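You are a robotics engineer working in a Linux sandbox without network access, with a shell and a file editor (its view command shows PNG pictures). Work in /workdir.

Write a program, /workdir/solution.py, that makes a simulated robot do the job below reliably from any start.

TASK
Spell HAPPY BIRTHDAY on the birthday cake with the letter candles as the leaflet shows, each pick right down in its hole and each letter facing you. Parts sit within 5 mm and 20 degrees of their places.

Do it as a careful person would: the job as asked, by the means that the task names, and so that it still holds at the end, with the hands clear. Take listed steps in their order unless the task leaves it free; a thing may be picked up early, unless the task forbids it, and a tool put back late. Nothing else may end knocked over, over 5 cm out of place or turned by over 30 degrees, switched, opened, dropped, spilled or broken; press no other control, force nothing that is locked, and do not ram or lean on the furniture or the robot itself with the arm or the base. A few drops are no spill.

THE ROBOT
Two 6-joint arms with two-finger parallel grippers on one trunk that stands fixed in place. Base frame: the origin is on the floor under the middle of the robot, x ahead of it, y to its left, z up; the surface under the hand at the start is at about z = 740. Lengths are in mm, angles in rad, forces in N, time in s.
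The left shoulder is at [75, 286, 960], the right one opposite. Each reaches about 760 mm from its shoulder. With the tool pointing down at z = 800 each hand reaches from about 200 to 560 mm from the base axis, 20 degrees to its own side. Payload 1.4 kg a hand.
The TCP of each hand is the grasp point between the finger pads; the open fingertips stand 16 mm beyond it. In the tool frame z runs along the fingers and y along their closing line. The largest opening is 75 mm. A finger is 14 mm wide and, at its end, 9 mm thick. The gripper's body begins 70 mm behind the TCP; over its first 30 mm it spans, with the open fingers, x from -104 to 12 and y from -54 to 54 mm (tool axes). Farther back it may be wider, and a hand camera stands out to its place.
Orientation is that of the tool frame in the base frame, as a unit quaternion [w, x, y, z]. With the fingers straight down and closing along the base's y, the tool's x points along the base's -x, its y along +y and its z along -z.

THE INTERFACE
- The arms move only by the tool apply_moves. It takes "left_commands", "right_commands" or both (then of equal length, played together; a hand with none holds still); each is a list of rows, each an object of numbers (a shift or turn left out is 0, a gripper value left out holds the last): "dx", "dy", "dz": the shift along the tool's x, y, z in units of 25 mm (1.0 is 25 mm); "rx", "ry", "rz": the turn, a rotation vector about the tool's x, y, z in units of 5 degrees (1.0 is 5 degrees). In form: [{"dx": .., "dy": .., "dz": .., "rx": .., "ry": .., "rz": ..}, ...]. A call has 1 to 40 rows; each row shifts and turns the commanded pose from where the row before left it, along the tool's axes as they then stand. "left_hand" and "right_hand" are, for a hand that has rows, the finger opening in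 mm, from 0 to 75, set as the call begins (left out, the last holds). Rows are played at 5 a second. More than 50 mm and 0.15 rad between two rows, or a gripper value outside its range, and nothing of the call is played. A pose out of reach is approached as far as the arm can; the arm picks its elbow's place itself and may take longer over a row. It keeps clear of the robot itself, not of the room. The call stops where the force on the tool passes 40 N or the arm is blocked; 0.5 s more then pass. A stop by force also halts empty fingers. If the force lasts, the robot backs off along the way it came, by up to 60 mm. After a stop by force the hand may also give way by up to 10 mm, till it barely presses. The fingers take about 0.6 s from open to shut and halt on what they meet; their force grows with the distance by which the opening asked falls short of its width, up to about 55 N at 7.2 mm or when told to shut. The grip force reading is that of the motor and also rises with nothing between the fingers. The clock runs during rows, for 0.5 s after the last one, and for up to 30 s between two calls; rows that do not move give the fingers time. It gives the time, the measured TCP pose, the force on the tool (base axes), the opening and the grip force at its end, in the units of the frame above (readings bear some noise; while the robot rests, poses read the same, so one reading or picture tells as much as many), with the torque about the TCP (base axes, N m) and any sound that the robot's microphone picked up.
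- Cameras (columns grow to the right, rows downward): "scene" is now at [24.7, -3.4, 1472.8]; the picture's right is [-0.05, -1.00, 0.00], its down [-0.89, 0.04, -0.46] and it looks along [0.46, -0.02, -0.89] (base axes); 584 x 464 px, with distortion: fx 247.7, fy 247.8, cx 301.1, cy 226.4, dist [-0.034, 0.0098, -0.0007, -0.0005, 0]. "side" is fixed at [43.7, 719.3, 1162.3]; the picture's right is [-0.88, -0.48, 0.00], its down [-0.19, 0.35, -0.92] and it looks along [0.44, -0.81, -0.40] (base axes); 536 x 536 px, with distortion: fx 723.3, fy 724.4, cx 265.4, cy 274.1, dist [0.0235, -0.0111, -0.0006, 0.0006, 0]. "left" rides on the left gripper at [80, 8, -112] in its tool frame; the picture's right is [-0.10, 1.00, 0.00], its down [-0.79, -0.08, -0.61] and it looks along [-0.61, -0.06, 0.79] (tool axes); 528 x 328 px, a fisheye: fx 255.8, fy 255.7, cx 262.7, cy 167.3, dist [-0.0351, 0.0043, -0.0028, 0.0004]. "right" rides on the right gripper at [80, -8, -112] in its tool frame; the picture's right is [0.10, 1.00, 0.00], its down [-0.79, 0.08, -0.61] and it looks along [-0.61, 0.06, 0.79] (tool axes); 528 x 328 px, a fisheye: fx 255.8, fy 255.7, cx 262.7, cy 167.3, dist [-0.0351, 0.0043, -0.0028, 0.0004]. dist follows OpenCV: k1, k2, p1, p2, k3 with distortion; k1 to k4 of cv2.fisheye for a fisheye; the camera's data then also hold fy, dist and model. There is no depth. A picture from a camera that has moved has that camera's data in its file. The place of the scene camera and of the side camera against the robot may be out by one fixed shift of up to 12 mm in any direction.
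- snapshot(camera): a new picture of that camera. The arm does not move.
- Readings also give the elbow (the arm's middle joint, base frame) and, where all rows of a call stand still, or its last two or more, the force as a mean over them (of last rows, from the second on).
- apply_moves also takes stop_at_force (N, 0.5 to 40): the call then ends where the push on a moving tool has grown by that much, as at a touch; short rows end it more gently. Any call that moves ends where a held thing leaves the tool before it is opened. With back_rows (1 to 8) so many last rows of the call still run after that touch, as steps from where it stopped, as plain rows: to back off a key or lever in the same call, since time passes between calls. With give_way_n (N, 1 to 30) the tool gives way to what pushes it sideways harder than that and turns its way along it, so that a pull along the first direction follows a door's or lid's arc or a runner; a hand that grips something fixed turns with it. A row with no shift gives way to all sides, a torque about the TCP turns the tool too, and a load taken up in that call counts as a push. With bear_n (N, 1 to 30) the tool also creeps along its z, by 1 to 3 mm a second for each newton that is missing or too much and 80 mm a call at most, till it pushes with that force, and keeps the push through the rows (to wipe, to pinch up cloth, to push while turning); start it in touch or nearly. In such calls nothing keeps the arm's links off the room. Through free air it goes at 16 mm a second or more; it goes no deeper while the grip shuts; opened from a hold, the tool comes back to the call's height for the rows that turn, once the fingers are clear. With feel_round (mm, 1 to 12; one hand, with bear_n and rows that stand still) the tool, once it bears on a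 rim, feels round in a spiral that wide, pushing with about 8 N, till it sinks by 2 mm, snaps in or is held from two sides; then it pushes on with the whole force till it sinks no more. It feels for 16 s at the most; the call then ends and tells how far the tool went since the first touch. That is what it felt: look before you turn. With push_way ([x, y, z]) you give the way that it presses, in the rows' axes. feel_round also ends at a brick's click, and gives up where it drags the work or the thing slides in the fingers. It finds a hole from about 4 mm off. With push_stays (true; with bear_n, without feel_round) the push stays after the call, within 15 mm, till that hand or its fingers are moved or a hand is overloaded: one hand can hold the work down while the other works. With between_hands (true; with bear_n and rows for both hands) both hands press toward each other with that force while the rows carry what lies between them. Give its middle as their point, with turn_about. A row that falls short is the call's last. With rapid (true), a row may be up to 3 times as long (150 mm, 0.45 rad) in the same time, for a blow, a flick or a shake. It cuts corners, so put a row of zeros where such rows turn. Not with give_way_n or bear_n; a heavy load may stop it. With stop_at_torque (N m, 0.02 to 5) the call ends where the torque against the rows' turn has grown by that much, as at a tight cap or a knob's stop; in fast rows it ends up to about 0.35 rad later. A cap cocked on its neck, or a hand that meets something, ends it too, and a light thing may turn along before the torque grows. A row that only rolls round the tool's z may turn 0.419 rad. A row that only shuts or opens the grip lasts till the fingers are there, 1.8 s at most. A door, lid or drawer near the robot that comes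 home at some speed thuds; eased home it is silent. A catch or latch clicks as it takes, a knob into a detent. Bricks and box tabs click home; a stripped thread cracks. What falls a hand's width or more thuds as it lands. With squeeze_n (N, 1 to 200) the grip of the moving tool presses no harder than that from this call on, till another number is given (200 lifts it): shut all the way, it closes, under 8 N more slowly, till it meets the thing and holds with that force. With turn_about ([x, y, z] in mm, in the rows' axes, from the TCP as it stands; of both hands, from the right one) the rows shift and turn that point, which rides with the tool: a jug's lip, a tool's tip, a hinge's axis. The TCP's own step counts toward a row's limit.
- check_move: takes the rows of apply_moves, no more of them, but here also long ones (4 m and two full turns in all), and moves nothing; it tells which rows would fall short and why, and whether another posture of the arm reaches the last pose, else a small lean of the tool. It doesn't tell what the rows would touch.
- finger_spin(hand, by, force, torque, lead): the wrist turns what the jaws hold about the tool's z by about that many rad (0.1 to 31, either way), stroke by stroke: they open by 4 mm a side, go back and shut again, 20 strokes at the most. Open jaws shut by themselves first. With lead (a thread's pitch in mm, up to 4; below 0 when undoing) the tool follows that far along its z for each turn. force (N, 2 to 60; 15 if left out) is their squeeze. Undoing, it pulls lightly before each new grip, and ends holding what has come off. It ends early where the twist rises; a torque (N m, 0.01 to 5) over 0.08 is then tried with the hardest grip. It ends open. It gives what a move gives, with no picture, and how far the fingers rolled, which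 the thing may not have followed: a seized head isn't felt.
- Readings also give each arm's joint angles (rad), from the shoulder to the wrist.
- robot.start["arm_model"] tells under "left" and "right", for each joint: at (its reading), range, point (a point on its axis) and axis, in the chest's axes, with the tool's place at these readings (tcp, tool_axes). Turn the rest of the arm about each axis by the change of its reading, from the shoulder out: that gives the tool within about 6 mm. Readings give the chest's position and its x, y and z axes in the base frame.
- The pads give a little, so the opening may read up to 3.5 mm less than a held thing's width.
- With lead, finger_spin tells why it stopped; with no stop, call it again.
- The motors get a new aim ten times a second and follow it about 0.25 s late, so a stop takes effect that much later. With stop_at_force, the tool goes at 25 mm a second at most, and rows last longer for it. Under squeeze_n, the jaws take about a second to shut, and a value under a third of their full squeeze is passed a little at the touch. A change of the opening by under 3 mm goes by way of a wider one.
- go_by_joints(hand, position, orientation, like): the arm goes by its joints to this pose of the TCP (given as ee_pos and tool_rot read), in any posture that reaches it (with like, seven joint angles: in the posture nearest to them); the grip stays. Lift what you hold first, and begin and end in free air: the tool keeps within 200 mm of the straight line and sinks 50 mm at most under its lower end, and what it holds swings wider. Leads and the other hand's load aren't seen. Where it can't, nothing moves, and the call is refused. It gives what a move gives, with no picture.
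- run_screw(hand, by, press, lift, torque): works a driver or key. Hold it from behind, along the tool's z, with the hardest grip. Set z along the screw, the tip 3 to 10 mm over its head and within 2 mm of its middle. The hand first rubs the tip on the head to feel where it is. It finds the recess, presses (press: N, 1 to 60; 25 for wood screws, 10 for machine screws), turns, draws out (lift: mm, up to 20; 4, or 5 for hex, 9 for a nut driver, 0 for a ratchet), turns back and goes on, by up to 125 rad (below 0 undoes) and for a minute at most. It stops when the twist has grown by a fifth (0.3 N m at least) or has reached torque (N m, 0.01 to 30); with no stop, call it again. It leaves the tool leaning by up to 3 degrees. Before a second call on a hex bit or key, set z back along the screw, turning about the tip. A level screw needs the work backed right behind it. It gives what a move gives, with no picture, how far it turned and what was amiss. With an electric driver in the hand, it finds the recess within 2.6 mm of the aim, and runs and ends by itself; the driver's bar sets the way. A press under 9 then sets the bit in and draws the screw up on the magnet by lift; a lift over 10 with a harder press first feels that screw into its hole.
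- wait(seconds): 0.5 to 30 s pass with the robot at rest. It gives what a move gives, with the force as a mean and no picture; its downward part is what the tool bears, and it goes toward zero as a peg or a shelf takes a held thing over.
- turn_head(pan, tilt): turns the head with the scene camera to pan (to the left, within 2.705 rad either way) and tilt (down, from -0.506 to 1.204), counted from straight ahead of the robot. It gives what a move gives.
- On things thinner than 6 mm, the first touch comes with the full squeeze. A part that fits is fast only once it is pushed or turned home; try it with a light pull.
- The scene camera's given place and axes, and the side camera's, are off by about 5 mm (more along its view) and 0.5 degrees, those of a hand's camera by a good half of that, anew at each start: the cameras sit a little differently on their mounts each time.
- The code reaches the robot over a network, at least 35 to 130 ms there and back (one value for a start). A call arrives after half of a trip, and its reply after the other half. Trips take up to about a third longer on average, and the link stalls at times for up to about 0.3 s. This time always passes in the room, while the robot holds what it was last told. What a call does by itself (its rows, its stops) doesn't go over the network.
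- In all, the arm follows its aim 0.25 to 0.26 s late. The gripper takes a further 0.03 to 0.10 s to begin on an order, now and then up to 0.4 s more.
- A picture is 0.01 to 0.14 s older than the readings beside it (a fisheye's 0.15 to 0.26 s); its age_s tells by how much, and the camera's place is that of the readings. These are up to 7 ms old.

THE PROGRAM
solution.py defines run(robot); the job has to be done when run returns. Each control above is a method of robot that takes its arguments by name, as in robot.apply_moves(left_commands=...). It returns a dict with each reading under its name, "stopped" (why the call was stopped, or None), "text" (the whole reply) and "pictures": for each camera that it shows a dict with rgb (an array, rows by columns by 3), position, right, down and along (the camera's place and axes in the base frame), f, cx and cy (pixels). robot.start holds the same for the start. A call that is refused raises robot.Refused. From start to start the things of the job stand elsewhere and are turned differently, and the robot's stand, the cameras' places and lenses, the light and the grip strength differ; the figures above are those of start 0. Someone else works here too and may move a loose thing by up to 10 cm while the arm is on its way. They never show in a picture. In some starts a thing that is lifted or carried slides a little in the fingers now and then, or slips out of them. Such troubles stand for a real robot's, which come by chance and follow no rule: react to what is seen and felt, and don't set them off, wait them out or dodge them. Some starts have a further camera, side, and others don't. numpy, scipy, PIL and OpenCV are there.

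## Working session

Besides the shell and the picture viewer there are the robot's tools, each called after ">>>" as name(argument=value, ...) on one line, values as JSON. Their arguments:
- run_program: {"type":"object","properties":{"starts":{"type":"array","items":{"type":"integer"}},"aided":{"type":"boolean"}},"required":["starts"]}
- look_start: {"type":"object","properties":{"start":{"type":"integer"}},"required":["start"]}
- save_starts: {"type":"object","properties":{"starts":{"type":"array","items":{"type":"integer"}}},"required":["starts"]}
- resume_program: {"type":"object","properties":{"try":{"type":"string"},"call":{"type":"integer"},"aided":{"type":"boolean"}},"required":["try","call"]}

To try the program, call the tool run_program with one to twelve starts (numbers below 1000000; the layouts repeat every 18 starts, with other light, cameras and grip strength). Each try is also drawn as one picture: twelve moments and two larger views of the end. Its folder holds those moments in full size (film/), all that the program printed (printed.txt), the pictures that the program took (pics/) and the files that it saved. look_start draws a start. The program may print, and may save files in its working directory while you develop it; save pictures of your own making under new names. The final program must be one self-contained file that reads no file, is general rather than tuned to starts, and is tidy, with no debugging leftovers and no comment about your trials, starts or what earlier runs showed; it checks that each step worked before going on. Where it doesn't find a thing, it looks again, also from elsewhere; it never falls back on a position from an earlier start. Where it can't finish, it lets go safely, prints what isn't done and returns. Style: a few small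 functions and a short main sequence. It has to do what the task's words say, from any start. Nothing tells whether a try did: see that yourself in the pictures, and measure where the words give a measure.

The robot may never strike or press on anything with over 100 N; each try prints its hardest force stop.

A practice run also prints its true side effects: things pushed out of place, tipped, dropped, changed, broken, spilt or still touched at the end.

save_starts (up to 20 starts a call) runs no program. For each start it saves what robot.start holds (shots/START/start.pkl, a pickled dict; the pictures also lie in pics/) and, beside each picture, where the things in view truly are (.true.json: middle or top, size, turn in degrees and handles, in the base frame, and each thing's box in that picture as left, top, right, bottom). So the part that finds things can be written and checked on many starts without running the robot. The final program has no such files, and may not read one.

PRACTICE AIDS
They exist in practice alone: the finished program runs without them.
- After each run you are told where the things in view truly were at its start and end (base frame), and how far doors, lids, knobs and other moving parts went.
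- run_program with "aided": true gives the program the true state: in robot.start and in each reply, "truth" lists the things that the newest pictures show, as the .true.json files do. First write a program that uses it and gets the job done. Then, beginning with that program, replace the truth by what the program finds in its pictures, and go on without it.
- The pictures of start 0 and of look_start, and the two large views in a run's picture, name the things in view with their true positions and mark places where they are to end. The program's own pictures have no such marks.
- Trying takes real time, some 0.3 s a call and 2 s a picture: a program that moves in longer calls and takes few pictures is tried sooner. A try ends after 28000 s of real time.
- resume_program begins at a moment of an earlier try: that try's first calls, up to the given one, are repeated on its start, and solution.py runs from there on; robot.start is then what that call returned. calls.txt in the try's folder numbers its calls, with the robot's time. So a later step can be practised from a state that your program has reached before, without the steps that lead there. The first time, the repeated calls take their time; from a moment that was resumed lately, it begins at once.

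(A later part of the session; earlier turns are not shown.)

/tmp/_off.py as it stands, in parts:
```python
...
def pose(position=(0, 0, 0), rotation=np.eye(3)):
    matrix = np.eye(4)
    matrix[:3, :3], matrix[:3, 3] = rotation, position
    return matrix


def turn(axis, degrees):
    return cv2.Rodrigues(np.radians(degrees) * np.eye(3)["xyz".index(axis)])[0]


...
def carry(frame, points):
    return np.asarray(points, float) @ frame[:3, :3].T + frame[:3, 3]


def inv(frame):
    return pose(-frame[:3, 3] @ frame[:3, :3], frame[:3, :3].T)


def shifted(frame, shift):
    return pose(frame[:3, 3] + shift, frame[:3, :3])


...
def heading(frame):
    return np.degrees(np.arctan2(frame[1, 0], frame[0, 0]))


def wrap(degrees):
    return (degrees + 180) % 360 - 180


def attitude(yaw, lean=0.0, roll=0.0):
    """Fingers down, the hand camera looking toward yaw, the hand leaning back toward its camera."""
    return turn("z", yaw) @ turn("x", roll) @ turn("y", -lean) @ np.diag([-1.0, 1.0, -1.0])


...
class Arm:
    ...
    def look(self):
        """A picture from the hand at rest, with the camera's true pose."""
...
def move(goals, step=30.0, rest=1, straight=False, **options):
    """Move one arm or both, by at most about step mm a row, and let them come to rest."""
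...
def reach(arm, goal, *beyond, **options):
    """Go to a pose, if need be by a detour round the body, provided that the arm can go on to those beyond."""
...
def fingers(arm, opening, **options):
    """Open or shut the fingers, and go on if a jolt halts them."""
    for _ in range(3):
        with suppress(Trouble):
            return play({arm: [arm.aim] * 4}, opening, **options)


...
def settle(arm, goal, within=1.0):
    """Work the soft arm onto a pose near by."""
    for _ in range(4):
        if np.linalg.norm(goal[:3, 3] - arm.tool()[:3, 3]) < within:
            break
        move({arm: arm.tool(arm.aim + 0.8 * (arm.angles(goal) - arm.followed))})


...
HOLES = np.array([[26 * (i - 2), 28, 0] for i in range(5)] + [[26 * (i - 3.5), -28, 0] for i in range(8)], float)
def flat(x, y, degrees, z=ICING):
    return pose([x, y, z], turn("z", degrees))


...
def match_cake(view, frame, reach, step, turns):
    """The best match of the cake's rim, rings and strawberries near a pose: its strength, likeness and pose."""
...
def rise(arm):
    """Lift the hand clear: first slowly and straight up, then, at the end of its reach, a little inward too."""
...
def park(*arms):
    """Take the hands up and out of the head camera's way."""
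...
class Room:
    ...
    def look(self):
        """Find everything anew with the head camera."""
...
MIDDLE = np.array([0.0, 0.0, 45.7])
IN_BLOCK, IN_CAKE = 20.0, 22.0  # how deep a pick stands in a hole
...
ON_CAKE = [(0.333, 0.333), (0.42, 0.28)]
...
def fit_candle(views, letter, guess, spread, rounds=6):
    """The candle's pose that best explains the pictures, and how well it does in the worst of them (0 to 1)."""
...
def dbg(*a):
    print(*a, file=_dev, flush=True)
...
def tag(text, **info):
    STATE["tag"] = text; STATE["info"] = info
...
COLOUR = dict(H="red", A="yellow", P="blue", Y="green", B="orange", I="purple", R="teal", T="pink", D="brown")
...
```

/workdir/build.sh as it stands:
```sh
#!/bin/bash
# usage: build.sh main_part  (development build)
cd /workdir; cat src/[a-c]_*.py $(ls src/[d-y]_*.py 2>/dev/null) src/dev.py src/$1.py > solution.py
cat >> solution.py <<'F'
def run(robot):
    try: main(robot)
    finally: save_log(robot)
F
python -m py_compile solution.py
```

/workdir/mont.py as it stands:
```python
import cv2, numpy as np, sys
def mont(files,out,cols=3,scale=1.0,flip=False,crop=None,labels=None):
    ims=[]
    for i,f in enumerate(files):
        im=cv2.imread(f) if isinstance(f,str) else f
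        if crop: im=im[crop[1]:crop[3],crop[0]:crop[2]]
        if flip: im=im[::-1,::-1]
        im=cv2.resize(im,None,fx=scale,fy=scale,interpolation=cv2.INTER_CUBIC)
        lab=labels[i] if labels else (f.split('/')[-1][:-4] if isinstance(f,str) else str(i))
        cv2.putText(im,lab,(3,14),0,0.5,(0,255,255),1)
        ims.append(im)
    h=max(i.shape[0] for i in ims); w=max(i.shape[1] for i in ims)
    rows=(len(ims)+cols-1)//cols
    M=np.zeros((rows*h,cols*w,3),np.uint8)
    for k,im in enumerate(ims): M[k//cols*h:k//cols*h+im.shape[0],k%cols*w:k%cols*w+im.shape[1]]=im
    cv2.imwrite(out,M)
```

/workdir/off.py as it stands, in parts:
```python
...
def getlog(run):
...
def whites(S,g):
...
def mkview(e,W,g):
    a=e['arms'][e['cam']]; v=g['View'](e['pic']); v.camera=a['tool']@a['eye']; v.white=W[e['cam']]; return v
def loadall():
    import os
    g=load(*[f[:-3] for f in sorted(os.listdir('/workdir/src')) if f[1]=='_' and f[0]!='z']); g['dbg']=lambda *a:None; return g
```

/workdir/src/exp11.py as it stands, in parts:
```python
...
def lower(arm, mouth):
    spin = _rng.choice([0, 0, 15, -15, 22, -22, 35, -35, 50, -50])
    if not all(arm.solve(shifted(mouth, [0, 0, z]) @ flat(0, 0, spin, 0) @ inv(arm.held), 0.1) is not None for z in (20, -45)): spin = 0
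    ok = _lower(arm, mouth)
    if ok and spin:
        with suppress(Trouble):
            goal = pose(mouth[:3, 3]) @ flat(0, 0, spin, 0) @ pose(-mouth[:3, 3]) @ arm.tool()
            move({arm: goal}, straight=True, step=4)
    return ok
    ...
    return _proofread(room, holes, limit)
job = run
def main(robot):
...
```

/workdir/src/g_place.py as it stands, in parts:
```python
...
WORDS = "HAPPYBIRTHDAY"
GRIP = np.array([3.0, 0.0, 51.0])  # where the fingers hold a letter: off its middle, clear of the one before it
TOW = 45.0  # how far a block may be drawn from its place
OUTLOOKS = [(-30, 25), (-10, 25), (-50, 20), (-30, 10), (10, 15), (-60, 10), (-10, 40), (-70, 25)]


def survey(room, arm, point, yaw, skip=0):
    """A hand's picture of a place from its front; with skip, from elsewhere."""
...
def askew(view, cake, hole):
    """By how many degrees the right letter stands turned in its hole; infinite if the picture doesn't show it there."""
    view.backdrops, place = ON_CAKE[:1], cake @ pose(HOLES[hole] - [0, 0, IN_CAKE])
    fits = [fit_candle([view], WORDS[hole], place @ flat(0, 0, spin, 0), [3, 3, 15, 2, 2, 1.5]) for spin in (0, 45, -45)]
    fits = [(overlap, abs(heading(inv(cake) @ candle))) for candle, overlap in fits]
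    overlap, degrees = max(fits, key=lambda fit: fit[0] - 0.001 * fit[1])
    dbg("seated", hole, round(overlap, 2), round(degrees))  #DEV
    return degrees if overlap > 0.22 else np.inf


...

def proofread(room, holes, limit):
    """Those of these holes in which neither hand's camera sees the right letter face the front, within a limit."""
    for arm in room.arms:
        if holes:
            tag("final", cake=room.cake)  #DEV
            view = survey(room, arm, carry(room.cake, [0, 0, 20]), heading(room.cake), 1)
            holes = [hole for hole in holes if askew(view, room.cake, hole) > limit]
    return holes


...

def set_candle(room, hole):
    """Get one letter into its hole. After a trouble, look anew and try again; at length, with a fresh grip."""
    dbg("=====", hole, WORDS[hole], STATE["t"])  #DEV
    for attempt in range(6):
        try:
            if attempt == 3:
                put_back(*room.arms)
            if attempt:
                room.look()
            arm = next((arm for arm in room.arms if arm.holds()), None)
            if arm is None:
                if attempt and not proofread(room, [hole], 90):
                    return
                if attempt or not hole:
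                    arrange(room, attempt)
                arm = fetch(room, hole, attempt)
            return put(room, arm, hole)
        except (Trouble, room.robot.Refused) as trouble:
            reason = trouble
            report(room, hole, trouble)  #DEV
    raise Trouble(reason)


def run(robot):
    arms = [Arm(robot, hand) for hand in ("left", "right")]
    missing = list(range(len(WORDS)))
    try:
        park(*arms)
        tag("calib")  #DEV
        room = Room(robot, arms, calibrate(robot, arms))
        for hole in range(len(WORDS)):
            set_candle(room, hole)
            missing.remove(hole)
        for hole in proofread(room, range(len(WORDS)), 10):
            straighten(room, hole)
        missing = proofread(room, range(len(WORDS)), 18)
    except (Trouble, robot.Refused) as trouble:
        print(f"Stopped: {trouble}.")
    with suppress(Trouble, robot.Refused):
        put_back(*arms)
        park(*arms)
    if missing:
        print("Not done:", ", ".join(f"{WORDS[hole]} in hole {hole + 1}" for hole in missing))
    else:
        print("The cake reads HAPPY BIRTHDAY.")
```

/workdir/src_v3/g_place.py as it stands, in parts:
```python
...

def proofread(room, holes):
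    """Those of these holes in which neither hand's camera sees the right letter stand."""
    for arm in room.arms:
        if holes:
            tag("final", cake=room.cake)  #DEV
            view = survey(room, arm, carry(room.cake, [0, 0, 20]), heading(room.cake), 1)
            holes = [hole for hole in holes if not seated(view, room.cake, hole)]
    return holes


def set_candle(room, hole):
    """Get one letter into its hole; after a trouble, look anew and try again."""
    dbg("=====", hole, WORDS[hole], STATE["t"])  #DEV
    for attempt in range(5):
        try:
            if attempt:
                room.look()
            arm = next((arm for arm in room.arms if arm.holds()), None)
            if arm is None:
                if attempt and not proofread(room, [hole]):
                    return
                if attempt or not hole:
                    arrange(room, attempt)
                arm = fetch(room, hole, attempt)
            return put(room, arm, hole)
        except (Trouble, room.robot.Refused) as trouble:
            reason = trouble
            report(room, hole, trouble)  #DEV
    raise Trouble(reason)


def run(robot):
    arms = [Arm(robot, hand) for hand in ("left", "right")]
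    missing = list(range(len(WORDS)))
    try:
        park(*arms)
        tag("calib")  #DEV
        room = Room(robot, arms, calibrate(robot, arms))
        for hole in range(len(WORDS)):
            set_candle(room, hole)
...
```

>>> run_program(starts=[218,48,101], aided=true)

```text
start 218: the program ran to its end; ended at 1211 s after 807 calls; force stops 0; side effects: none; picture: runs/026_start218/film.png
truly, at the start (base frame, mm): birthday cake middle [471.0, 18.0, 785.0], turned 79.0 degrees; red letter candle middle [505.0, -304.0, 779.0], turned -88.0 degrees; yellow letter candle middle [452.0, 281.0, 779.0], turned -81.0 degrees; blue letter candle middle [514.0, 343.0, 779.0], turned -81.0 degrees; blue letter candle middle [574.0, -274.0, 779.0], turned -88.0 degrees; green letter candle middle [444.0, 332.0, 779.0], turned -81.0 degrees; orange letter candle middle [523.0, 292.0, 779.0], turned -81.0 degrees; purple letter candle middle [509.0, -407.0, 779.0], turned -88.0 degrees; teal letter candle middle [437.0, 384.0, 779.0], turned -81.0 degrees; pink letter candle middle [578.0, -378.0, 779.0], turned -88.0 degrees; red letter candle middle [505.0, 394.0, 779.0], turned -81.0 degrees; brown letter candle middle [503.0, -251.0, 779.0], turned -88.0 degrees; yellow letter candle middle [576.0, -326.0, 779.0], turned -88.0 degrees; green letter candle middle [507.0, -355.0, 779.0], turned -88.0 degrees; pale candle block middle [494.0, 339.0, 755.0], turned -81.0 degrees; dark candle block middle [556.0, -327.0, 755.0], turned -88.0 degrees
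truly, at the end (base frame, mm): birthday cake middle [409.0, 1.0, 785.0], turned -94.0 degrees; red letter candle middle [377.0, -11.0, 807.0], turned -90.0 degrees; yellow letter candle middle [437.0, 24.0, 807.0], turned -68.0 degrees; blue letter candle middle [435.0, 0.0, 807.0], turned -53.0 degrees; blue letter candle middle [433.0, -26.0, 807.0], turned -88.0 degrees; green letter candle middle [431.0, -55.0, 807.0], turned -89.0 degrees; orange letter candle middle [385.0, 97.0, 807.0], turned -94.0 degrees; purple letter candle middle [383.0, 68.0, 807.0], turned -127.0 degrees; teal letter candle middle [381.0, 43.0, 807.0], turned -85.0 degrees; pink letter candle middle [380.0, 17.0, 807.0], turned 4.0 degrees; red letter candle middle [439.0, 53.0, 807.0], turned -94.0 degrees; brown letter candle middle [375.0, -35.0, 807.0], turned -106.0 degrees; yellow letter candle middle [375.0, -64.0, 807.0], turned -72.0 degrees; green letter candle middle [373.0, -90.0, 807.0], turned -117.0 degrees; pale candle block middle [494.0, 339.0, 755.0], turned -81.0 degrees; dark candle block middle [528.0, -322.0, 755.0], turned -84.0 degrees
Not done: B in hole 6, I in hole 7, T in hole 9, H in hole 10

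start 48: the program ran to its end; ended at 1131 s after 769 calls; force stops 1, the hardest at 40 N; side effects: none; picture: runs/026_start48/film.png
truly, at the start (base frame, mm): birthday cake middle [380.0, 91.0, 785.0], turned -92.0 degrees; red letter candle middle [446.0, -152.0, 779.0], turned -96.0 degrees; yellow letter candle middle [397.0, 319.0, 779.0], turned -62.0 degrees; blue letter candle middle [435.0, 398.0, 779.0], turned -62.0 degrees; blue letter candle middle [519.0, -132.0, 779.0], turned -96.0 degrees; green letter candle middle [373.0, 365.0, 779.0], turned -62.0 degrees; orange letter candle middle [460.0, 352.0, 779.0], turned -62.0 degrees; purple letter candle middle [435.0, -254.0, 779.0], turned -96.0 degrees; teal letter candle middle [349.0, 411.0, 779.0], turned -62.0 degrees; pink letter candle middle [507.0, -236.0, 779.0], turned -96.0 degrees; red letter candle middle [410.0, 444.0, 779.0], turned -62.0 degrees; brown letter candle middle [453.0, -99.0, 779.0], turned -96.0 degrees; yellow letter candle middle [513.0, -184.0, 779.0], turned -96.0 degrees; green letter candle middle [441.0, -202.0, 779.0], turned -96.0 degrees; pale candle block middle [418.0, 388.0, 755.0], turned -62.0 degrees; dark candle block middle [494.0, -182.0, 755.0], turned -96.0 degrees
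truly, at the end (base frame, mm): birthday cake middle [416.0, 90.0, 785.0], turned -109.0 degrees; red letter candle middle [385.0, 88.0, 807.0], turned -177.0 degrees; yellow letter candle middle [452.0, 106.0, 807.0], turned -109.0 degrees; blue letter candle middle [441.0, 82.0, 807.0], turned -58.0 degrees; blue letter candle middle [432.0, 57.0, 807.0], turned -87.0 degrees; green letter candle middle [426.0, 31.0, 807.0], turned -91.0 degrees; orange letter candle middle [418.0, 188.0, 807.0], turned -110.0 degrees; purple letter candle middle [411.0, 163.0, 807.0], turned -127.0 degrees; teal letter candle middle [401.0, 138.0, 807.0], turned -89.0 degrees; pink letter candle middle [394.0, 113.0, 807.0], turned -90.0 degrees; red letter candle middle [459.0, 132.0, 807.0], turned -132.0 degrees; brown letter candle middle [376.0, 63.0, 807.0], turned -132.0 degrees; yellow letter candle middle [367.0, 37.0, 807.0], turned -132.0 degrees; green letter candle middle [356.0, 13.0, 807.0], turned -139.0 degrees; pale candle block middle [417.0, 388.0, 755.0], turned -62.0 degrees
Not done: H in hole 1, A in hole 2, P in hole 3, P in hole 4, Y in hole 5, B in hole 6, I in hole 7, R in hole 8, T in hole 9, H in hole 10, D in hole 11, A in hole 12, Y in hole 13

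start 101: the program ran to its end; ended at 1185 s after 804 calls; force stops 0; side effects: none; picture: runs/026_start101/film.png
truly, at the start (base frame, mm): birthday cake middle [504.0, 31.0, 785.0], turned -173.0 degrees; red letter candle middle [527.0, -240.0, 779.0], turned -112.0 degrees; yellow letter candle middle [455.0, 302.0, 779.0], turned -104.0 degrees; blue letter candle middle [536.0, 335.0, 779.0], turned -104.0 degrees; blue letter candle middle [602.0, -242.0, 779.0], turned -112.0 degrees; green letter candle middle [468.0, 352.0, 779.0], turned -104.0 degrees; orange letter candle middle [524.0, 285.0, 779.0], turned -104.0 degrees; purple letter candle middle [487.0, -335.0, 779.0], turned -112.0 degrees; teal letter candle middle [481.0, 403.0, 779.0], turned -104.0 degrees; pink letter candle middle [562.0, -338.0, 779.0], turned -112.0 degrees; red letter candle middle [548.0, 386.0, 779.0], turned -104.0 degrees; brown letter candle middle [548.0, -191.0, 779.0], turned -112.0 degrees; yellow letter candle middle [582.0, -290.0, 779.0], turned -112.0 degrees; green letter candle middle [507.0, -287.0, 779.0], turned -112.0 degrees; pale candle block middle [517.0, 339.0, 755.0], turned -104.0 degrees; dark candle block middle [564.0, -283.0, 755.0], turned -112.0 degrees
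truly, at the end (base frame, mm): birthday cake middle [402.0, 14.0, 785.0], turned -88.0 degrees; red letter candle middle [373.0, -1.0, 807.0], turned -88.0 degrees; yellow letter candle middle [428.0, 42.0, 807.0], turned -88.0 degrees; blue letter candle middle [428.0, 15.0, 807.0], turned -108.0 degrees; blue letter candle middle [429.0, -11.0, 807.0], turned -89.0 degrees; green letter candle middle [430.0, -38.0, 807.0], turned -88.0 degrees; orange letter candle middle [368.0, 107.0, 807.0], turned -111.0 degrees; purple letter candle middle [369.0, 80.0, 807.0], turned -88.0 degrees; teal letter candle middle [370.0, 53.0, 807.0], turned -81.0 degrees; pink letter candle middle [371.0, 27.0, 807.0], turned -41.0 degrees; red letter candle middle [428.0, 68.0, 807.0], turned -89.0 degrees; brown letter candle middle [373.0, -27.0, 807.0], turned -89.0 degrees; yellow letter candle middle [373.0, -54.0, 807.0], turned -88.0 degrees; green letter candle middle [374.0, -81.0, 807.0], turned -87.0 degrees; pale candle block middle [517.0, 339.0, 755.0], turned -104.0 degrees; dark candle block middle [527.0, -284.0, 755.0], turned -114.0 degrees
Not done: H in hole 1, P in hole 3, B in hole 6, T in hole 9
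```

```bash
cd /workdir && cat > an56.py <<'F'
from off import *
import numpy as np
g=loadall(); globals().update({k:v for k,v in g.items() if k[0]!='_'})
for run in sorted(os.path.basename(d) for d in glob.glob('runs/'+sys.argv[1]+'*')):
    st,S,L=getlog(run); last=None; print(run)
    for e in S:
        ck=[t for t in e['truth'] or [] if 'birthday' in t['name']]
        if not ck or not e['tag'].startswith(('final','extra','scene')): continue
        tc=flat(*ck[0]['centre'][:2],ck[0]['yaw']); out=[]
        for h,l in enumerate(WORDS):
            ts=[t for t in e['truth'] if COLOUR[l]+' letter' in t['name'] and np.linalg.norm(carry(inv(tc),t['centre'])[:2]-HOLES[h][:2])<5]
            out.append(f"{l}{wrap(ts[0]['yaw']-ck[0]['yaw']):+.0f}"+('' if ts[0]['centre'][2]==807 else f"z{ts[0]['centre'][2]}") if ts else l+'??')
        if out!=last: print('  ',e['t'],e['cam'],e['tag'],ck[0]['centre'][:2],ck[0]['yaw'],*out)
        last=out
F
python an56.py 026; for s in 218 48 101; do echo; sed -n '/===== 12/,$p' runs/026_start$s/dev.txt | grep -E "^(seated|pinch|TROUB|  )" | tail -n +2 | sed 's/seated //' | cut -c1-150 | tr '\n' ';'; grep -cE "MISS" runs/026_start$s/dev.txt; done
```

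```text
026_start101
   917.6 left extra -10 25 [402.0, 14.0] -88.0 H-1 A+33 P+50 P-1 Y+49 B+0 I+0 R+1 T+52 H+50 D+23 A+22 Y-33
   1128.3 left extra -10 25 [402.0, 14.0] -88.0 H-1 A+0 P-20 P-1 Y+0 B-23 I+0 R+7 T+47 H+0 D-1 A+0 Y+1
026_start218
   931.5 left extra -10 25 [410.0, 1.0] -94.0 H-1 A+34 P+41 P-23 Y+49 B+0 I+3 R+0 T+64 H+49 D-1 A+22 Y-23
   1153.1 left extra -10 25 [409.0, 1.0] -94.0 H+0 A+26 P+41 P+6 Y+5 B+0 I-33 R+9 T+98 H+4 D-12 A+22 Y-23
026_start48
   795.9 left extra -10 25 [417.0, 90.0] -110.0 H-22 A+0 P+51 P+23 Y+22 B+0 I-17 R+26 T+23 H-35 D-28 A+27 Y-23
   1074.7 left extra -10 25 [416.0, 90.0] -109.0 H-23 A+0 P+51 P+22 Y+18 B-1 I-18 R+20 T+19 H-68 D-23 A-23 Y-30

0 0.38 43;1 0.56 13;2 0.41 28;3 0.84 38;4 0.51 95;5 0.51 48;6 0.37 63;7 0.82 5;8 0.02 8;9 0.04 18;10 0.62 35;11 0.7 5;12 0.49 30;0 0.25 8;1 0.51 30;2 0.42 5;3 0.72 20;4 0.58 56;5 0.51 35;6 0.43 52;8 0.42 61;9 0.65 49;10 0.51 44;12 0.65 0;pinch 1 left 12 0.0;pinch 3 right 12 7.1;pinch 4 right 12 7.5;pinch 5 left 12 0.0;pinch 6 left 12 7.5;pinch 8 left 12 6.9;pinch 9 right 12 8.0;pinch 10 right 12 9.0;0 0.49 17;1 0.55 15;2 0.46 31;3 0.83 5;4 0.59 1;5 0.68 25;6 0.66 58;7 0.83 4;8 0.03 8;9 0.19 69;10 0.74 17;11 0.75 12;12 0.55 26;2 0.42 7;5 0.67 20;6 0.53 111;8 0.47 57;9 0.4 43;12 0.52 15;1

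0 0.0 4;1 0.01 22;2 0.16 93;3 0.56 3;4 0.29 69;5 0.02 54;6 0.07 16;7 0.0 8;8 0.02 6;9 0.0 9;10 0.04 8;11 0.0 19;12 0.08 38;0 0.0 3;1 0.0 4;2 0.03 10;4 0.23 94;5 0.03 47;6 0.06 38;7 0.0 33;8 0.02 13;9 0.0 2;10 0.02 1;11 0.0 41;12 0.04 19;pinch 0 left 12 8.2;pinch 1 left 12 7.7;    l 891.2 [400.6  84.4 841.3] err [ -0.4 -15.4  58.6] [-4.8 -0.5  1.2] F [-5.1  1.5  1.8] w 16.6 0.1 ['stopped in row 1 (left hand): the force on th;pinch 2 left 12 3.3;pinch 4 right 12 0.0;pinch 5 left 12 0.3;pinch 6 left 12 0.2;pinch 7 left 12 0.1;pinch 8 left 12 0.0;pinch 9 right 12 0.1;pinch 10 right 12 0.1;pinch 11 right 12 0.0;pinch 12 right 12 1.1;0 0.0 4;1 0.0 28;2 0.26 95;3 0.6 34;4 0.3 69;5 0.02 54;6 0.07 17;7 0.0 7;8 0.02 7;9 0.0 10;10 0.04 23;11 0.0 14;12 0.01 38;0 0.0 8;1 0.0 0;2 0.05 18;3 0.16 85;4 0.23 83;5 0.04 44;6 0.07 42;7 0.0 33;8 0.02 17;9 0.0 4;10 0.03 4;11 0.0 36;12 0.0 19;0

0 0.29 83;1 0.5 41;2 0.42 45;3 0.83 6;4 0.64 57;5 0.78 14;6 0.81 4;7 0.86 2;8 0.66 51;9 0.74 52;10 0.74 22;11 0.77 19;12 0.8 23;0 0.5 2;1 0.46 31;2 0.43 8;4 0.59 59;5 0.69 14;8 0.65 47;9 0.73 51;10 0.71 16;11 0.8 15;12 0.81 37;pinch 1 left 12 12.9;pinch 4 right 12 16.7;    r 1014.7 [425.9 -38.1 833.6] err [ 1.6  0.7 -0.3] [0.1 0.  0. ] F [-6.1 -4.  -0.1] w 7.9 38.1 ['stopped in row 3 (right hand): the held thing left;pinch 5 left 12 7.5;pinch 8 left 12 14.1;pinch 9 right 12 7.1;pinch 10 right 12 7.6;pinch 11 right 12 7.4;pinch 12 right 12 8.0;0 0.28 81;1 0.43 9;2 0.46 23;3 0.81 3;4 0.56 3;5 0.72 28;6 0.81 3;7 0.86 10;8 0.69 48;9 0.67 11;10 0.7 2;11 0.77 3;12 0.82 0;0 0.18 0;2 0.47 21;5 0.33 42;8 0.66 40;1
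```

```bash
cd /workdir && cat > an57.py <<'F'
from off import *
import numpy as np
g=loadall(); globals().update({k:v for k,v in g.items() if k[0]!='_'})
ims=[];lab=[]
for run in sorted(os.path.basename(d) for d in glob.glob('runs/'+sys.argv[1]+'*')):
    st,S,L=getlog(run); print(run); W=whites(S,g)
    print('  ',*[f"{e['info']['hole']}:{ck[0]['centre'][0]:.0f},{ck[0]['centre'][1]:.0f},{ck[0]['yaw']:.0f}/{heading(e['info']['cake']):.0f}" for e in S if e['tag']=='up' for ck in[[t for t in e['truth'] if 'birthday' in t['name']]] if ck])
    E=[e for e in S if e['tag'].startswith('extra')][:8]
    for e in E:
        v=mkview(e,W,g); c=e['info']['cake']; s,l,r=match_cake(v,c,60,3,range(-30,31,3)); s,l,r=match_cake(v,r,6,1,np.arange(-3,3.1,0.5))
        print('  ',e['cam'],e['tag'],round(s,2),round(l,2),(inv(c)@r)[:2,3],round(heading(inv(c)@r),1))
        if '101' in run: ims.append(e['pic']['rgb'][::-1,::-1,::-1].copy()); lab.append(e['cam']+e['tag'])
mont(ims,'v/a.png',cols=3,scale=1,labels=lab)
F
python an57.py 026
```

```text
026_start101
   0:405,5,-90/-90 1:405,5,-90/-90 2:405,5,-90/-90 3:405,5,-90/-90 4:405,5,-90/-90 5:405,5,-90/-90 6:405,5,-90/-89 7:405,5,-90/-90 8:402,7,-88/-90 9:402,7,-88/-88 10:402,7,-88/-88 11:396,9,-85/-88 12:402,14,-88/-88
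   left extra -10 25 0.67 0.43 [-6.  6.] -0.5
   left extra -10 10 0.74 0.52 [-6.  4.] -0.5
   left extra -30 5 0.71 0.53 [-5.  4.] -0.5
   right extra -10 25 0.69 0.44 [-7.  6.] -1.0
   right extra -10 10 0.7 0.51 [-7.  2.] -0.5
   right extra -30 5 0.74 0.55 [-5.  2.] -1.0
   left extra -10 25 0.67 0.43 [-5.  5.] -0.5
   left extra -10 10 0.74 0.53 [-6.  4.] -0.5
026_start218
   0:398,-5,-90/-88 1:398,-5,-90/-88 2:398,-5,-90/-88 3:398,-5,-90/-88 4:398,-5,-90/-88 5:398,-5,-90/-88 6:398,-5,-90/-88 7:398,-5,-90/-88 8:398,-5,-90/-88 9:398,-5,-90/-88 10:398,-5,-90/-88 11:398,-5,-90/-88 12:410,1,-94/-88
   left extra -10 25 0.7 0.44 [-7.1 13.8] -5.0
   left extra -10 10 0.73 0.51 [-7.9 12.9] -5.0
   left extra -30 5 0.74 0.54 [-8.9 13. ] -5.0
   right extra -10 25 0.7 0.46 [-7.9 12.9] -5.0
   right extra -10 10 0.72 0.52 [-6.9 12.8] -5.5
   right extra -30 5 0.72 0.54 [-7.  12.1] -5.5
   left extra -10 25 0.7 0.45 [-7.9 12.9] -4.5
   left extra -10 10 0.76 0.54 [-8.  11.9] -5.0
026_start48
   0:380,91,-92/-92 1:380,91,-92/-92 2:380,91,-92/-92 3:380,91,-92/-92 4:380,91,-92/-92 5:380,91,-92/-92 6:380,91,-92/-92 7:380,91,-92/-93 8:380,91,-92/-92 9:380,91,-92/-92 10:380,91,-92/-92 11:380,91,-92/-92 12:417,90,-110/-92
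   left extra -10 25 0.68 0.44 [-1.  39.3] -18.0
   left extra -10 10 0.72 0.53 [-2.  38.7] -18.0
   left extra -10 -5 0.6 0.5 [-3.3 38. ] -17.5
   left extra -30 5 0.75 0.52 [-2.7 40. ] -18.0
   right extra -10 25 0.77 0.48 [-0.6 40.3] -18.5
   left extra -10 25 0.71 0.46 [ 0. 39.] -17.5
   left extra -10 10 0.73 0.52 [-1.3 38.4] -18.5
   left extra -10 -5 0.62 0.52 [-2.4 37.7] -17.5
```

View /workdir/v/a.png

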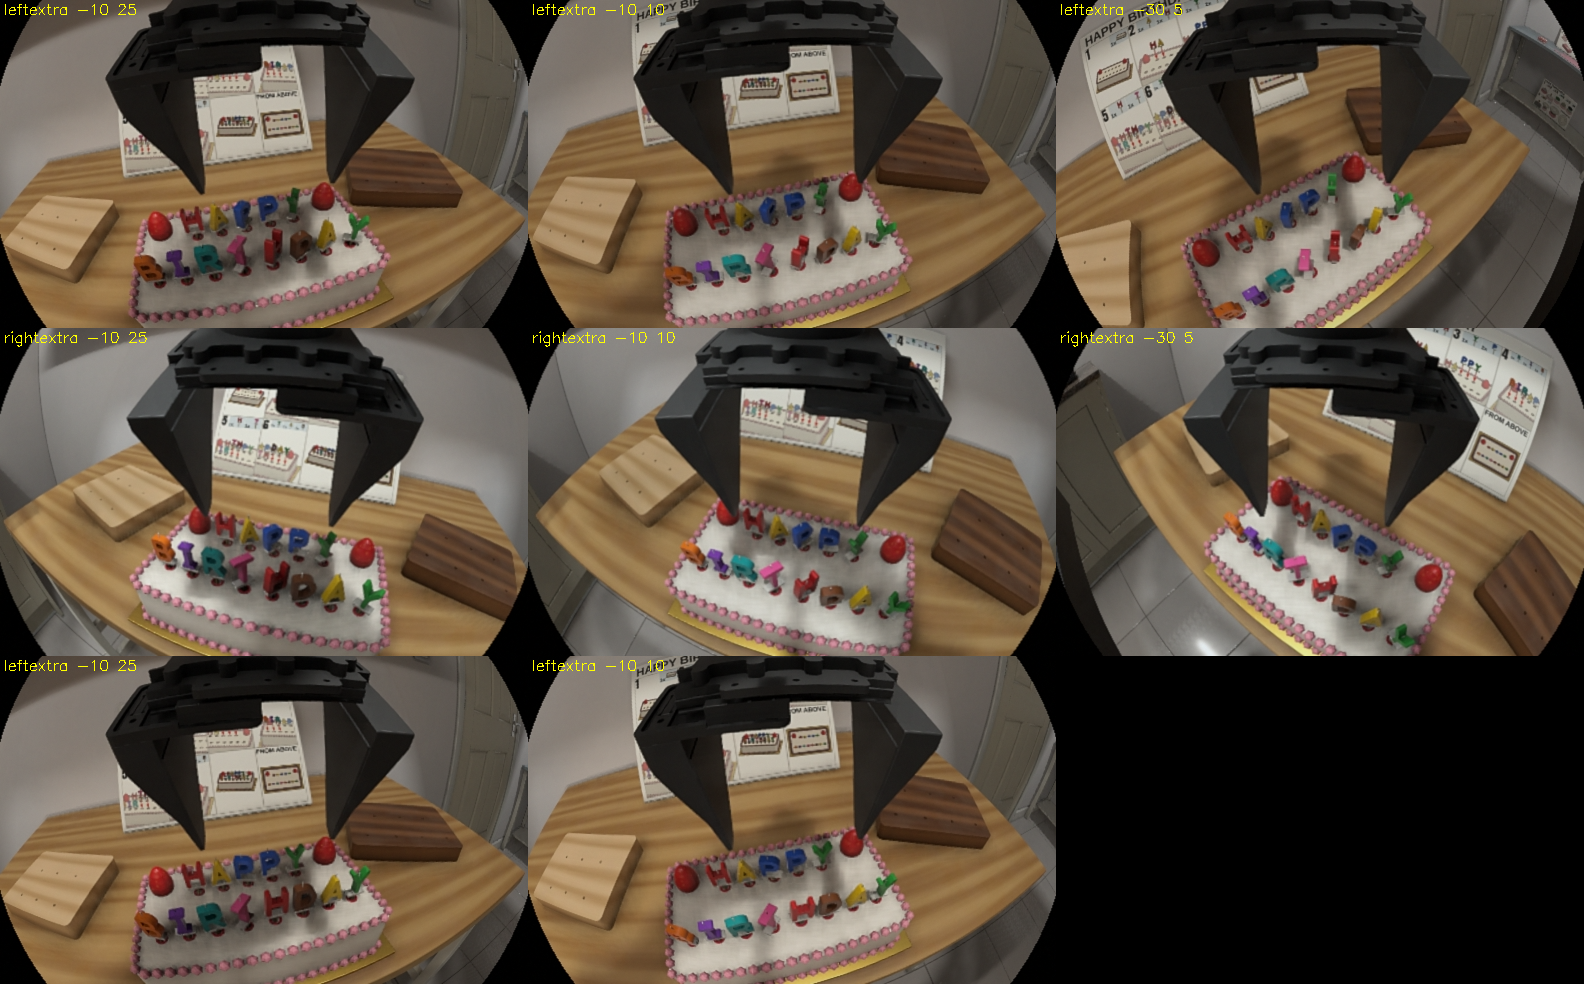

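```bash
cd /workdir && for s in 48 218 101; do sed -n '/===== 12/,/^placed/p' runs/026_start$s/dev.txt | grep -vE "^(fit|rings|check|standing)" | cut -c1-260; done; python - <<'P'
from off import *
import numpy as np
np.set_printoptions(precision=1,suppress=True,linewidth=200)
st,S,L=getlog('026_start48')
t=[e['t'] for e in S if e['tag']=='up'][-1]
for l in L:
    if l[0]=='move' and t-12<l[2]<=t: a=l[3]; print(l[1],l[2],a['tool'][:3,3],round(np.degrees(np.arctan2(a['tool'][1,0],a['tool'][0,0]))),np.degrees(a['joints']),np.degrees(a['aim']-a['joints']),a['force'],l[4])
P
```

```text
===== 12 Y 734.3
grip 0 20 checks 0
aisle tip [ 0.  -0.1 -0.4] w 7.1 ([367.0, -1.0, 843.0], -92.0, 4)
lower [0.7 0.1 1.7] [  0.1   1.4 -15.4] [  0.3   1.  -25.1] [  0.    0.7 -25.9] lag [ 1.7 -1.1 10.3]
seated 12 0.52 44
placed ([357.0, 12.0, 807.0], -133.0, 3)
===== 12 Y 866.4
grip 0 20 checks 0
aisle tip [ 0.  -0.1 -1.1] w 7.3 ([388.0, -97.0, 844.0], -89.0, 2)
lower [-0.4  0.7  1.2] [ -0.3   0.7 -16.5] [  0.    1.  -23.6] [ -0.2   1.6 -24.1] lag [ 1.9  1.4 15.4]
seated 12 0.65 24
placed ([374.0, -90.0, 807.0], -117.0, 2)
===== 12 Y 856.5
grip 0 20 checks 0
aisle tip [0.  0.1 2. ] w 7.6 ([395.0, -82.0, 841.0], -88.0, 2)
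lower [0.3 1.3 2.1] [ -0.   -0.4 -15.3] [  0.6  -0.  -21.7] [  0.3   0.4 -22.6] lag [ 2.7  1.5 13.4]
seated 12 0.73 32
placed ([374.0, -81.0, 807.0], -121.0, 4)
right 773.0 [349.6  -2.2 826. ] -92 [ 45.6  31.6  98.5  34.2  77.5 -46.1] [ 0.1  0.2 -0.1  0.2  0.  -0.1] [-0.1 -1.   0.1] []
right 774.6 [349.3  -2.5 825.1] -92 [ 45.6  31.7  98.6  34.1  77.5 -46.1] [ 0.1  1.2  0.7 -1.6  0.  -0.1] [1.5 0.  7. ] []
right 777.2 [355.8   9.4 829. ] -137 [ 48.5  29.7 102.1  24.2  94.5  -0.5] [-0.9  0.2 -0.1  3.3 -0.2  4.2] [-1.4  2.  -0.6] []
right 778.4 [355.6  10.3 827.8] -134 [ 48.9  29.8 102.3  23.7  94.7  -2.5] [-0.5 -0.1 -0.2  0.5 -0.2  2. ] [-1.8  0.   0.3] []
right 780.0 [355.1  10.4 827.7] -136 [ 48.4  29.8 102.3  23.8  94.5  -1.1] [-0.1 -0.1 -0.2  0.4  0.   0.6] [0.3 1.  0.4] []
right 781.8 [354.4   8.7 854.9] -137 [48.3 27.3 99.2 30.  94.5 -0.8] [ 0.  -0.6 -0.5  0.6  0.   0.3] [ 2.1  2.6 -1.1] []
right 782.8 [354.4   8.7 899.7] -137 [48.3 24.  93.3 39.1 94.5 -0.8] [ 0.  -0.3 -0.7  0.6  0.   0.3] [ 0.3 -0.4 -1.3] []
right 783.9 [354.6   8.9 899.7] -137 [48.3 24.  93.3 39.  94.5 -0.8] [ 0.  -0.3 -0.7  0.7  0.   0.3] [ 0.   0.4 -0.4] []
```

```bash
cd /workdir && cat > an58.py <<'F'
# yaw of placed letters, with the cake found afresh in the picture
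from off import *
import numpy as np
from multiprocessing import Pool
g=loadall(); globals().update({k:v for k,v in g.items() if k[0]!='_'}); cv2.setNumThreads(1)
VAR={'a':[3,3,15,2,2,1.5],'b':[2,2,15,1,1,1],'c':[3,3,25,1,1,1]}
def one(run):
    st,S,L=getlog(run); out=[]; W=whites(S,g)
    E=[e for e in S if e['tag'].startswith('extra')] or [e for e in S if e['tag']=='final' and e['cam']!='scene'][-1:]
    for e in E:
        v=mkview(e,W,g); v.backdrops=ON_CAKE[:1]; cake=e['info']['cake']
        cake=match_cake(v,match_cake(v,cake,60,3,range(-30,31,3))[2],6,1,np.arange(-3,3.1,0.5))[2]
        ck=[t for t in e['truth'] if 'birthday' in t['name']][0]; tc=flat(*ck['centre'][:2],ck['yaw'])
        for (h,l),(name,spread) in product(enumerate(WORDS),VAR.items()):
            ts=[t for t in e['truth'] if COLOUR[l]+' letter' in t['name'] and np.linalg.norm(carry(inv(tc),t['centre'])[:2]-HOLES[h][:2])<5]
            if not ts: continue
            fits=[fit_candle([v],l,cake@pose(HOLES[h]-[0,0,IN_CAKE],turn('z',s)),spread) for s in(0,45,-45)]
            c,o=max(fits,key=lambda f:f[1]-0.001*abs(heading(inv(cake)@f[0])))
            out.append((run,name,e['cam'][0]+e['tag'],h,wrap(ts[0]['yaw']-ck['yaw']),heading(inv(cake)@c),o,*(carry(inv(cake)@c,MIDDLE)-HOLES[h])))
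    return out
runs=sorted((os.path.basename(d) for p in sys.argv[1:] for d in glob.glob('runs/'+p+'*')),reverse=True)
with Pool(2) as p: O=sum(p.map(one,runs,chunksize=1),[])
pickle.dump(O,open('yaws.pkl','wb'))
for n in VAR:
  for k in sorted({o[2] for o in O}):
    R=[o for o in O if o[1]==n and o[2]==k]; r=np.array([o[4:] for o in R]); m=np.abs(r[:,0])<60; d=(r[:,1]-r[:,0])[m]
    print(n,k,len(r),'sd',d.std().round(1),'minov',r[:,2].min().round(2),'pos',r[:,3:].mean(0),r[:,3:].std(0),[f"{WORDS[o[3]]}{o[3]}:{o[4]:.0f}>{o[5]:.0f}" for o in R if abs(o[4]-o[5])>11 and abs(o[4])<60][:12])
F
time OMP_NUM_THREADS=1 OPENBLAS_NUM_THREADS=1 python an58.py 020 021 023 025 026
```

```text
a lextra -10 -5 26 sd 12.8 minov 0.0 pos [-0.5  1.  23.7] [1.2 1.5 0.7] ['H0:-22>19', 'P2:51>39', 'H0:-23>18']
a lextra -10 10 78 sd 8.7 minov 0.0 pos [-0.9  0.  23.5] [1.6 1.2 0.6] ['H0:-22>21', 'P2:51>38', 'H0:-23>19']
a lextra -10 25 78 sd 9.4 minov 0.3 pos [-1.4 -0.2 23.5] [2.  0.9 0.7] ['H0:-22>-69', 'R7:26>10', 'H0:-23>-69', 'D10:-23>-10', 'A1:34>46']
a lextra -30 5 78 sd 6.0 minov 0.22 pos [-0.6 -0.2 23.5] [1.7 1.2 0.6] ['A1:0>-16', 'H9:-35>-23', 'A1:0>-19', 'A11:-23>-12', 'B5:0>-12']
a lfinal 234 sd 4.0 minov 0.42 pos [-0.6 -0.1 23.4] [1.5 0.5 0.5] ['B5:1>-14', 'B5:0>-11', 'B5:1>-13', 'B5:0>-14']
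a rextra -10 10 52 sd 4.4 minov 0.35 pos [-1.6 -0.2 23.6] [1.7 1.3 0.6] []
a rextra -10 25 78 sd 14.5 minov 0.27 pos [-1.9 -0.6 23.5] [1.7 1.2 0.7] ['P2:51>5', 'B5:0>-27', 'P2:51>-4', 'B5:-1>52', 'Y12:-30>-19', 'P2:41>25', 'Y4:49>24', 'A1:26>10', 'P2:41>-1', 'P2:50>-2', 'Y4:49>24']
a rextra -30 5 52 sd 7.4 minov 0.22 pos [-1.7 -0.2 23.7] [1.5 1.4 0.5] ['P2:41>-1', 'P2:41>25', 'A1:33>19']
a rfinal 3 sd 3.4 minov 0.5 pos [-2.  -1.  23.2] [0.4 0.4 0.3] []
b lextra -10 -5 26 sd 13.8 minov 0.0 pos [-0.3  0.6 23.9] [0.9 1.2 0.6] ['H0:-22>22', 'H0:-23>24']
b lextra -10 10 78 sd 9.1 minov 0.0 pos [-0.8 -0.1 23.7] [1.3 0.9 0.7] ['H0:-22>22', 'P2:51>39', 'H0:-23>21']
b lextra -10 25 78 sd 9.3 minov 0.29 pos [-1.2 -0.3 23.6] [1.7 0.7 0.7] ['H0:-22>-68', 'R7:26>10', 'H0:-23>-69']
b lextra -30 5 78 sd 6.2 minov 0.21 pos [-0.5 -0.2 23.6] [1.3 0.9 0.6] ['A1:0>-18', 'H9:-35>-22', 'A1:0>-18', 'B5:0>-13']
b lfinal 234 sd 4.5 minov 0.42 pos [-0.5 -0.1 23.5] [1.2 0.4 0.5] ['B5:1>-16', 'B5:0>-11', 'B5:1>-15', 'B5:1>-10', 'H9:0>-13', 'B5:0>-17', 'D10:0>-12']
b rextra -10 10 52 sd 5.0 minov 0.34 pos [-1.3 -0.4 23.7] [1.3 1.1 0.6] ['T8:52>39']
b rextra -10 25 78 sd 12.8 minov 0.26 pos [-1.5 -0.7 23.7] [1.4 1.  0.7] ['P2:51>6', 'B5:0>-20', 'P2:51>-0', 'B5:-1>53', 'Y12:-30>-16', 'P2:41>27', 'Y4:49>29', 'A1:26>11', 'P2:41>-2', 'B5:0>-12', 'B5:-23>-35']
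b rextra -30 5 52 sd 5.5 minov 0.21 pos [-1.3 -0.4 23.8] [1.2 1.1 0.5] ['P2:41>24', 'P2:41>27', 'P2:50>37', 'B5:0>-15', 'T8:52>41', 'D10:23>11']
b rfinal 3 sd 4.2 minov 0.5 pos [-1.7 -0.8 23.2] [0.2 0.3 0.3] []
c lextra -10 -5 26 sd 13.0 minov 0.0 pos [-0.3  0.6 23.9] [0.9 1.1 0.7] ['H0:-22>23', 'H0:-23>19']
c lextra -10 10 78 sd 10.4 minov 0.0 pos [-0.8 -0.1 23.7] [1.3 0.9 0.7] ['H0:-22>21', 'H0:-23>19', 'P2:51>-1', 'B5:0>-12', 'D10:-1>11']
c lextra -10 25 78 sd 9.0 minov 0.29 pos [-1.2 -0.3 23.6] [1.7 0.7 0.7] ['H0:-22>-69', 'R7:26>10', 'H0:-23>-69', 'Y12:-30>-19', 'Y4:49>60']
c lextra -30 5 78 sd 5.3 minov 0.21 pos [-0.5 -0.2 23.6] [1.3 0.9 0.6] ['A1:0>-15', 'A1:0>-21', 'B5:0>-13', 'B5:0>-13', 'A1:0>12']
c lfinal 234 sd 4.1 minov 0.42 pos [-0.5 -0.2 23.5] [1.3 0.4 0.5] ['B5:1>-12', 'B5:0>-12', 'B5:1>-15', 'H9:0>-14', 'H9:0>-13', 'B5:0>-12', 'B5:0>-15', 'Y4:0>-11']
c rextra -10 10 52 sd 7.2 minov 0.34 pos [-1.3 -0.4 23.7] [1.3 1.1 0.6] ['P2:41>18', 'P2:41>4', 'D10:23>3']
c rextra -10 25 78 sd 14.0 minov 0.27 pos [-1.5 -0.7 23.7] [1.3 1.  0.7] ['A1:0>-13', 'P2:51>7', 'P3:23>7', 'Y4:22>43', 'B5:0>-21', 'A1:0>-15', 'P2:51>-3', 'Y4:18>31', 'B5:-1>37', 'P2:41>-1', 'Y4:49>36', 'P2:41>0']
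c rextra -30 5 52 sd 6.1 minov 0.21 pos [-1.3 -0.3 23.9] [1.1 1.1 0.5] ['P2:41>10', 'B5:0>-14']
c rfinal 3 sd 4.4 minov 0.5 pos [-1.7 -0.8 23.2] [0.2 0.3 0.3] []
real	1m42.844s
user	3m21.288s
sys	0m1.476s
```

```bash
cd /workdir && python - <<'P'
import re
def sub(f, a, b):
    s = open(f).read(); assert s.count(a) == 1, (f, a, s.count(a)); open(f, "w").write(s.replace(a, b))
G="src/g_place.py"
s=open(G).read()
a=s.index("def proofread("); b=s.index("def set_candle(")
s=s[:a]+'''def proofread(room, holes):
    """By how many degrees the letters in these holes stand turned; infinite for those that neither hand sees."""
    turns = dict.fromkeys(holes, np.inf)
    for arm in room.arms:
        if max(turns.values()) > SQUARE:
            tag("final", cake=room.cake)  #DEV
            view = survey(room, arm, carry(room.cake, [0, 0, 20]), heading(room.cake), -2)
            _, _, room.cake = match_cake(view, room.cake, 12, 1, np.arange(-4, 4.1, 0.5))
            turns = {hole: min(degrees, askew(view, room.cake, hole)) for hole, degrees in turns.items()}
    return turns


def straighten(room, hole):
    """Pinch a letter where it stands, which turns it in its hole to face the front."""
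    for arm, lean in product(sorted(room.arms, key=lambda arm: arm.side * HOLES[hole, 0]), (12, 24)):
        park(*(other for other in room.arms if other is not arm))
        grip = room.cake @ pose(HOLES[hole] + [0, 0, GRIP[2] - IN_CAKE], attitude(90 - 90 * arm.side, lean))
        if reach(arm, shifted(grip, [0, 0, 55]), grip, opening=34):
            move({arm: grip}, straight=True, step=12)
            settle(arm, grip, 1.5)
            for opening, squeeze in ((0, 7), (0, 15), (34, 15)):
                fingers(arm, opening, squeeze_n=squeeze)
                dbg("pinch", hole, arm.hand, lean, arm.width)  #DEV
            return rise(arm)


def finish(room):
    """Check the whole cake, and straighten letters that stand askew. Gives the holes that still aren't right."""
    for rounds_left in (2, 1, 0):
        room.look()
        turns = proofread(room, range(len(WORDS)))
        crooked = [hole for hole, degrees in turns.items() if SQUARE < degrees < np.inf]
        if not (crooked and rounds_left):
            return [hole for hole, degrees in turns.items() if degrees > 20]
        for hole in crooked:
            straighten(room, hole)


'''+s[b:]
open(G,"w").write(s)
sub(G, "if attempt and not proofread(room, [hole], 90):", "if attempt and proofread(room, [hole])[hole] < np.inf:")
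sub(G, """        for hole in proofread(room, range(len(WORDS)), 10):
            straighten(room, hole)
        missing = proofread(room, range(len(WORDS)), 18)
""", """        missing = finish(room)
""")
sub(G, """OUTLOOKS = [(-30, 25), (-10, 25), (-50, 20), (-30, 10), (10, 15), (-60, 10), (-10, 40), (-70, 25)]
""", """SQUARE = 13.0  # by how many degrees a letter may seem turned and be left alone
OUTLOOKS = [(-30, 25), (-10, 25), (-50, 20), (-30, 10), (10, 15), (-60, 10), (-10, 40), (-70, 25), (-10, 10), (-30, 5)]
""")
sub(G, """    fits = [fit_candle([view], WORDS[hole], place @ flat(0, 0, spin, 0), [3, 3, 15, 2, 2, 1.5]) for spin in (0, 45, -45)]
""", """    guesses = [place @ flat(0, 0, spin, 0) for spin in (0, 45, -45)]
    fits = [fit_candle([view], WORDS[hole], guess, [3, 3, 15, 2, 2, 1.5]) for guess in guesses]
""")
s=open("src/exp11.py").read()
s=s[:s.index("def proofread(")]+s[s.index("job = run"):]
s=s.replace("[0, 0, 15, -15, 22, -22, 35, -35, 50, -50]","[0, 0, 0, 0, 22, -22, 35, -35, 50, -50]")
open("src/exp11.py","w").write(s)
P
./build.sh exp11
```

```text
(no output)
```

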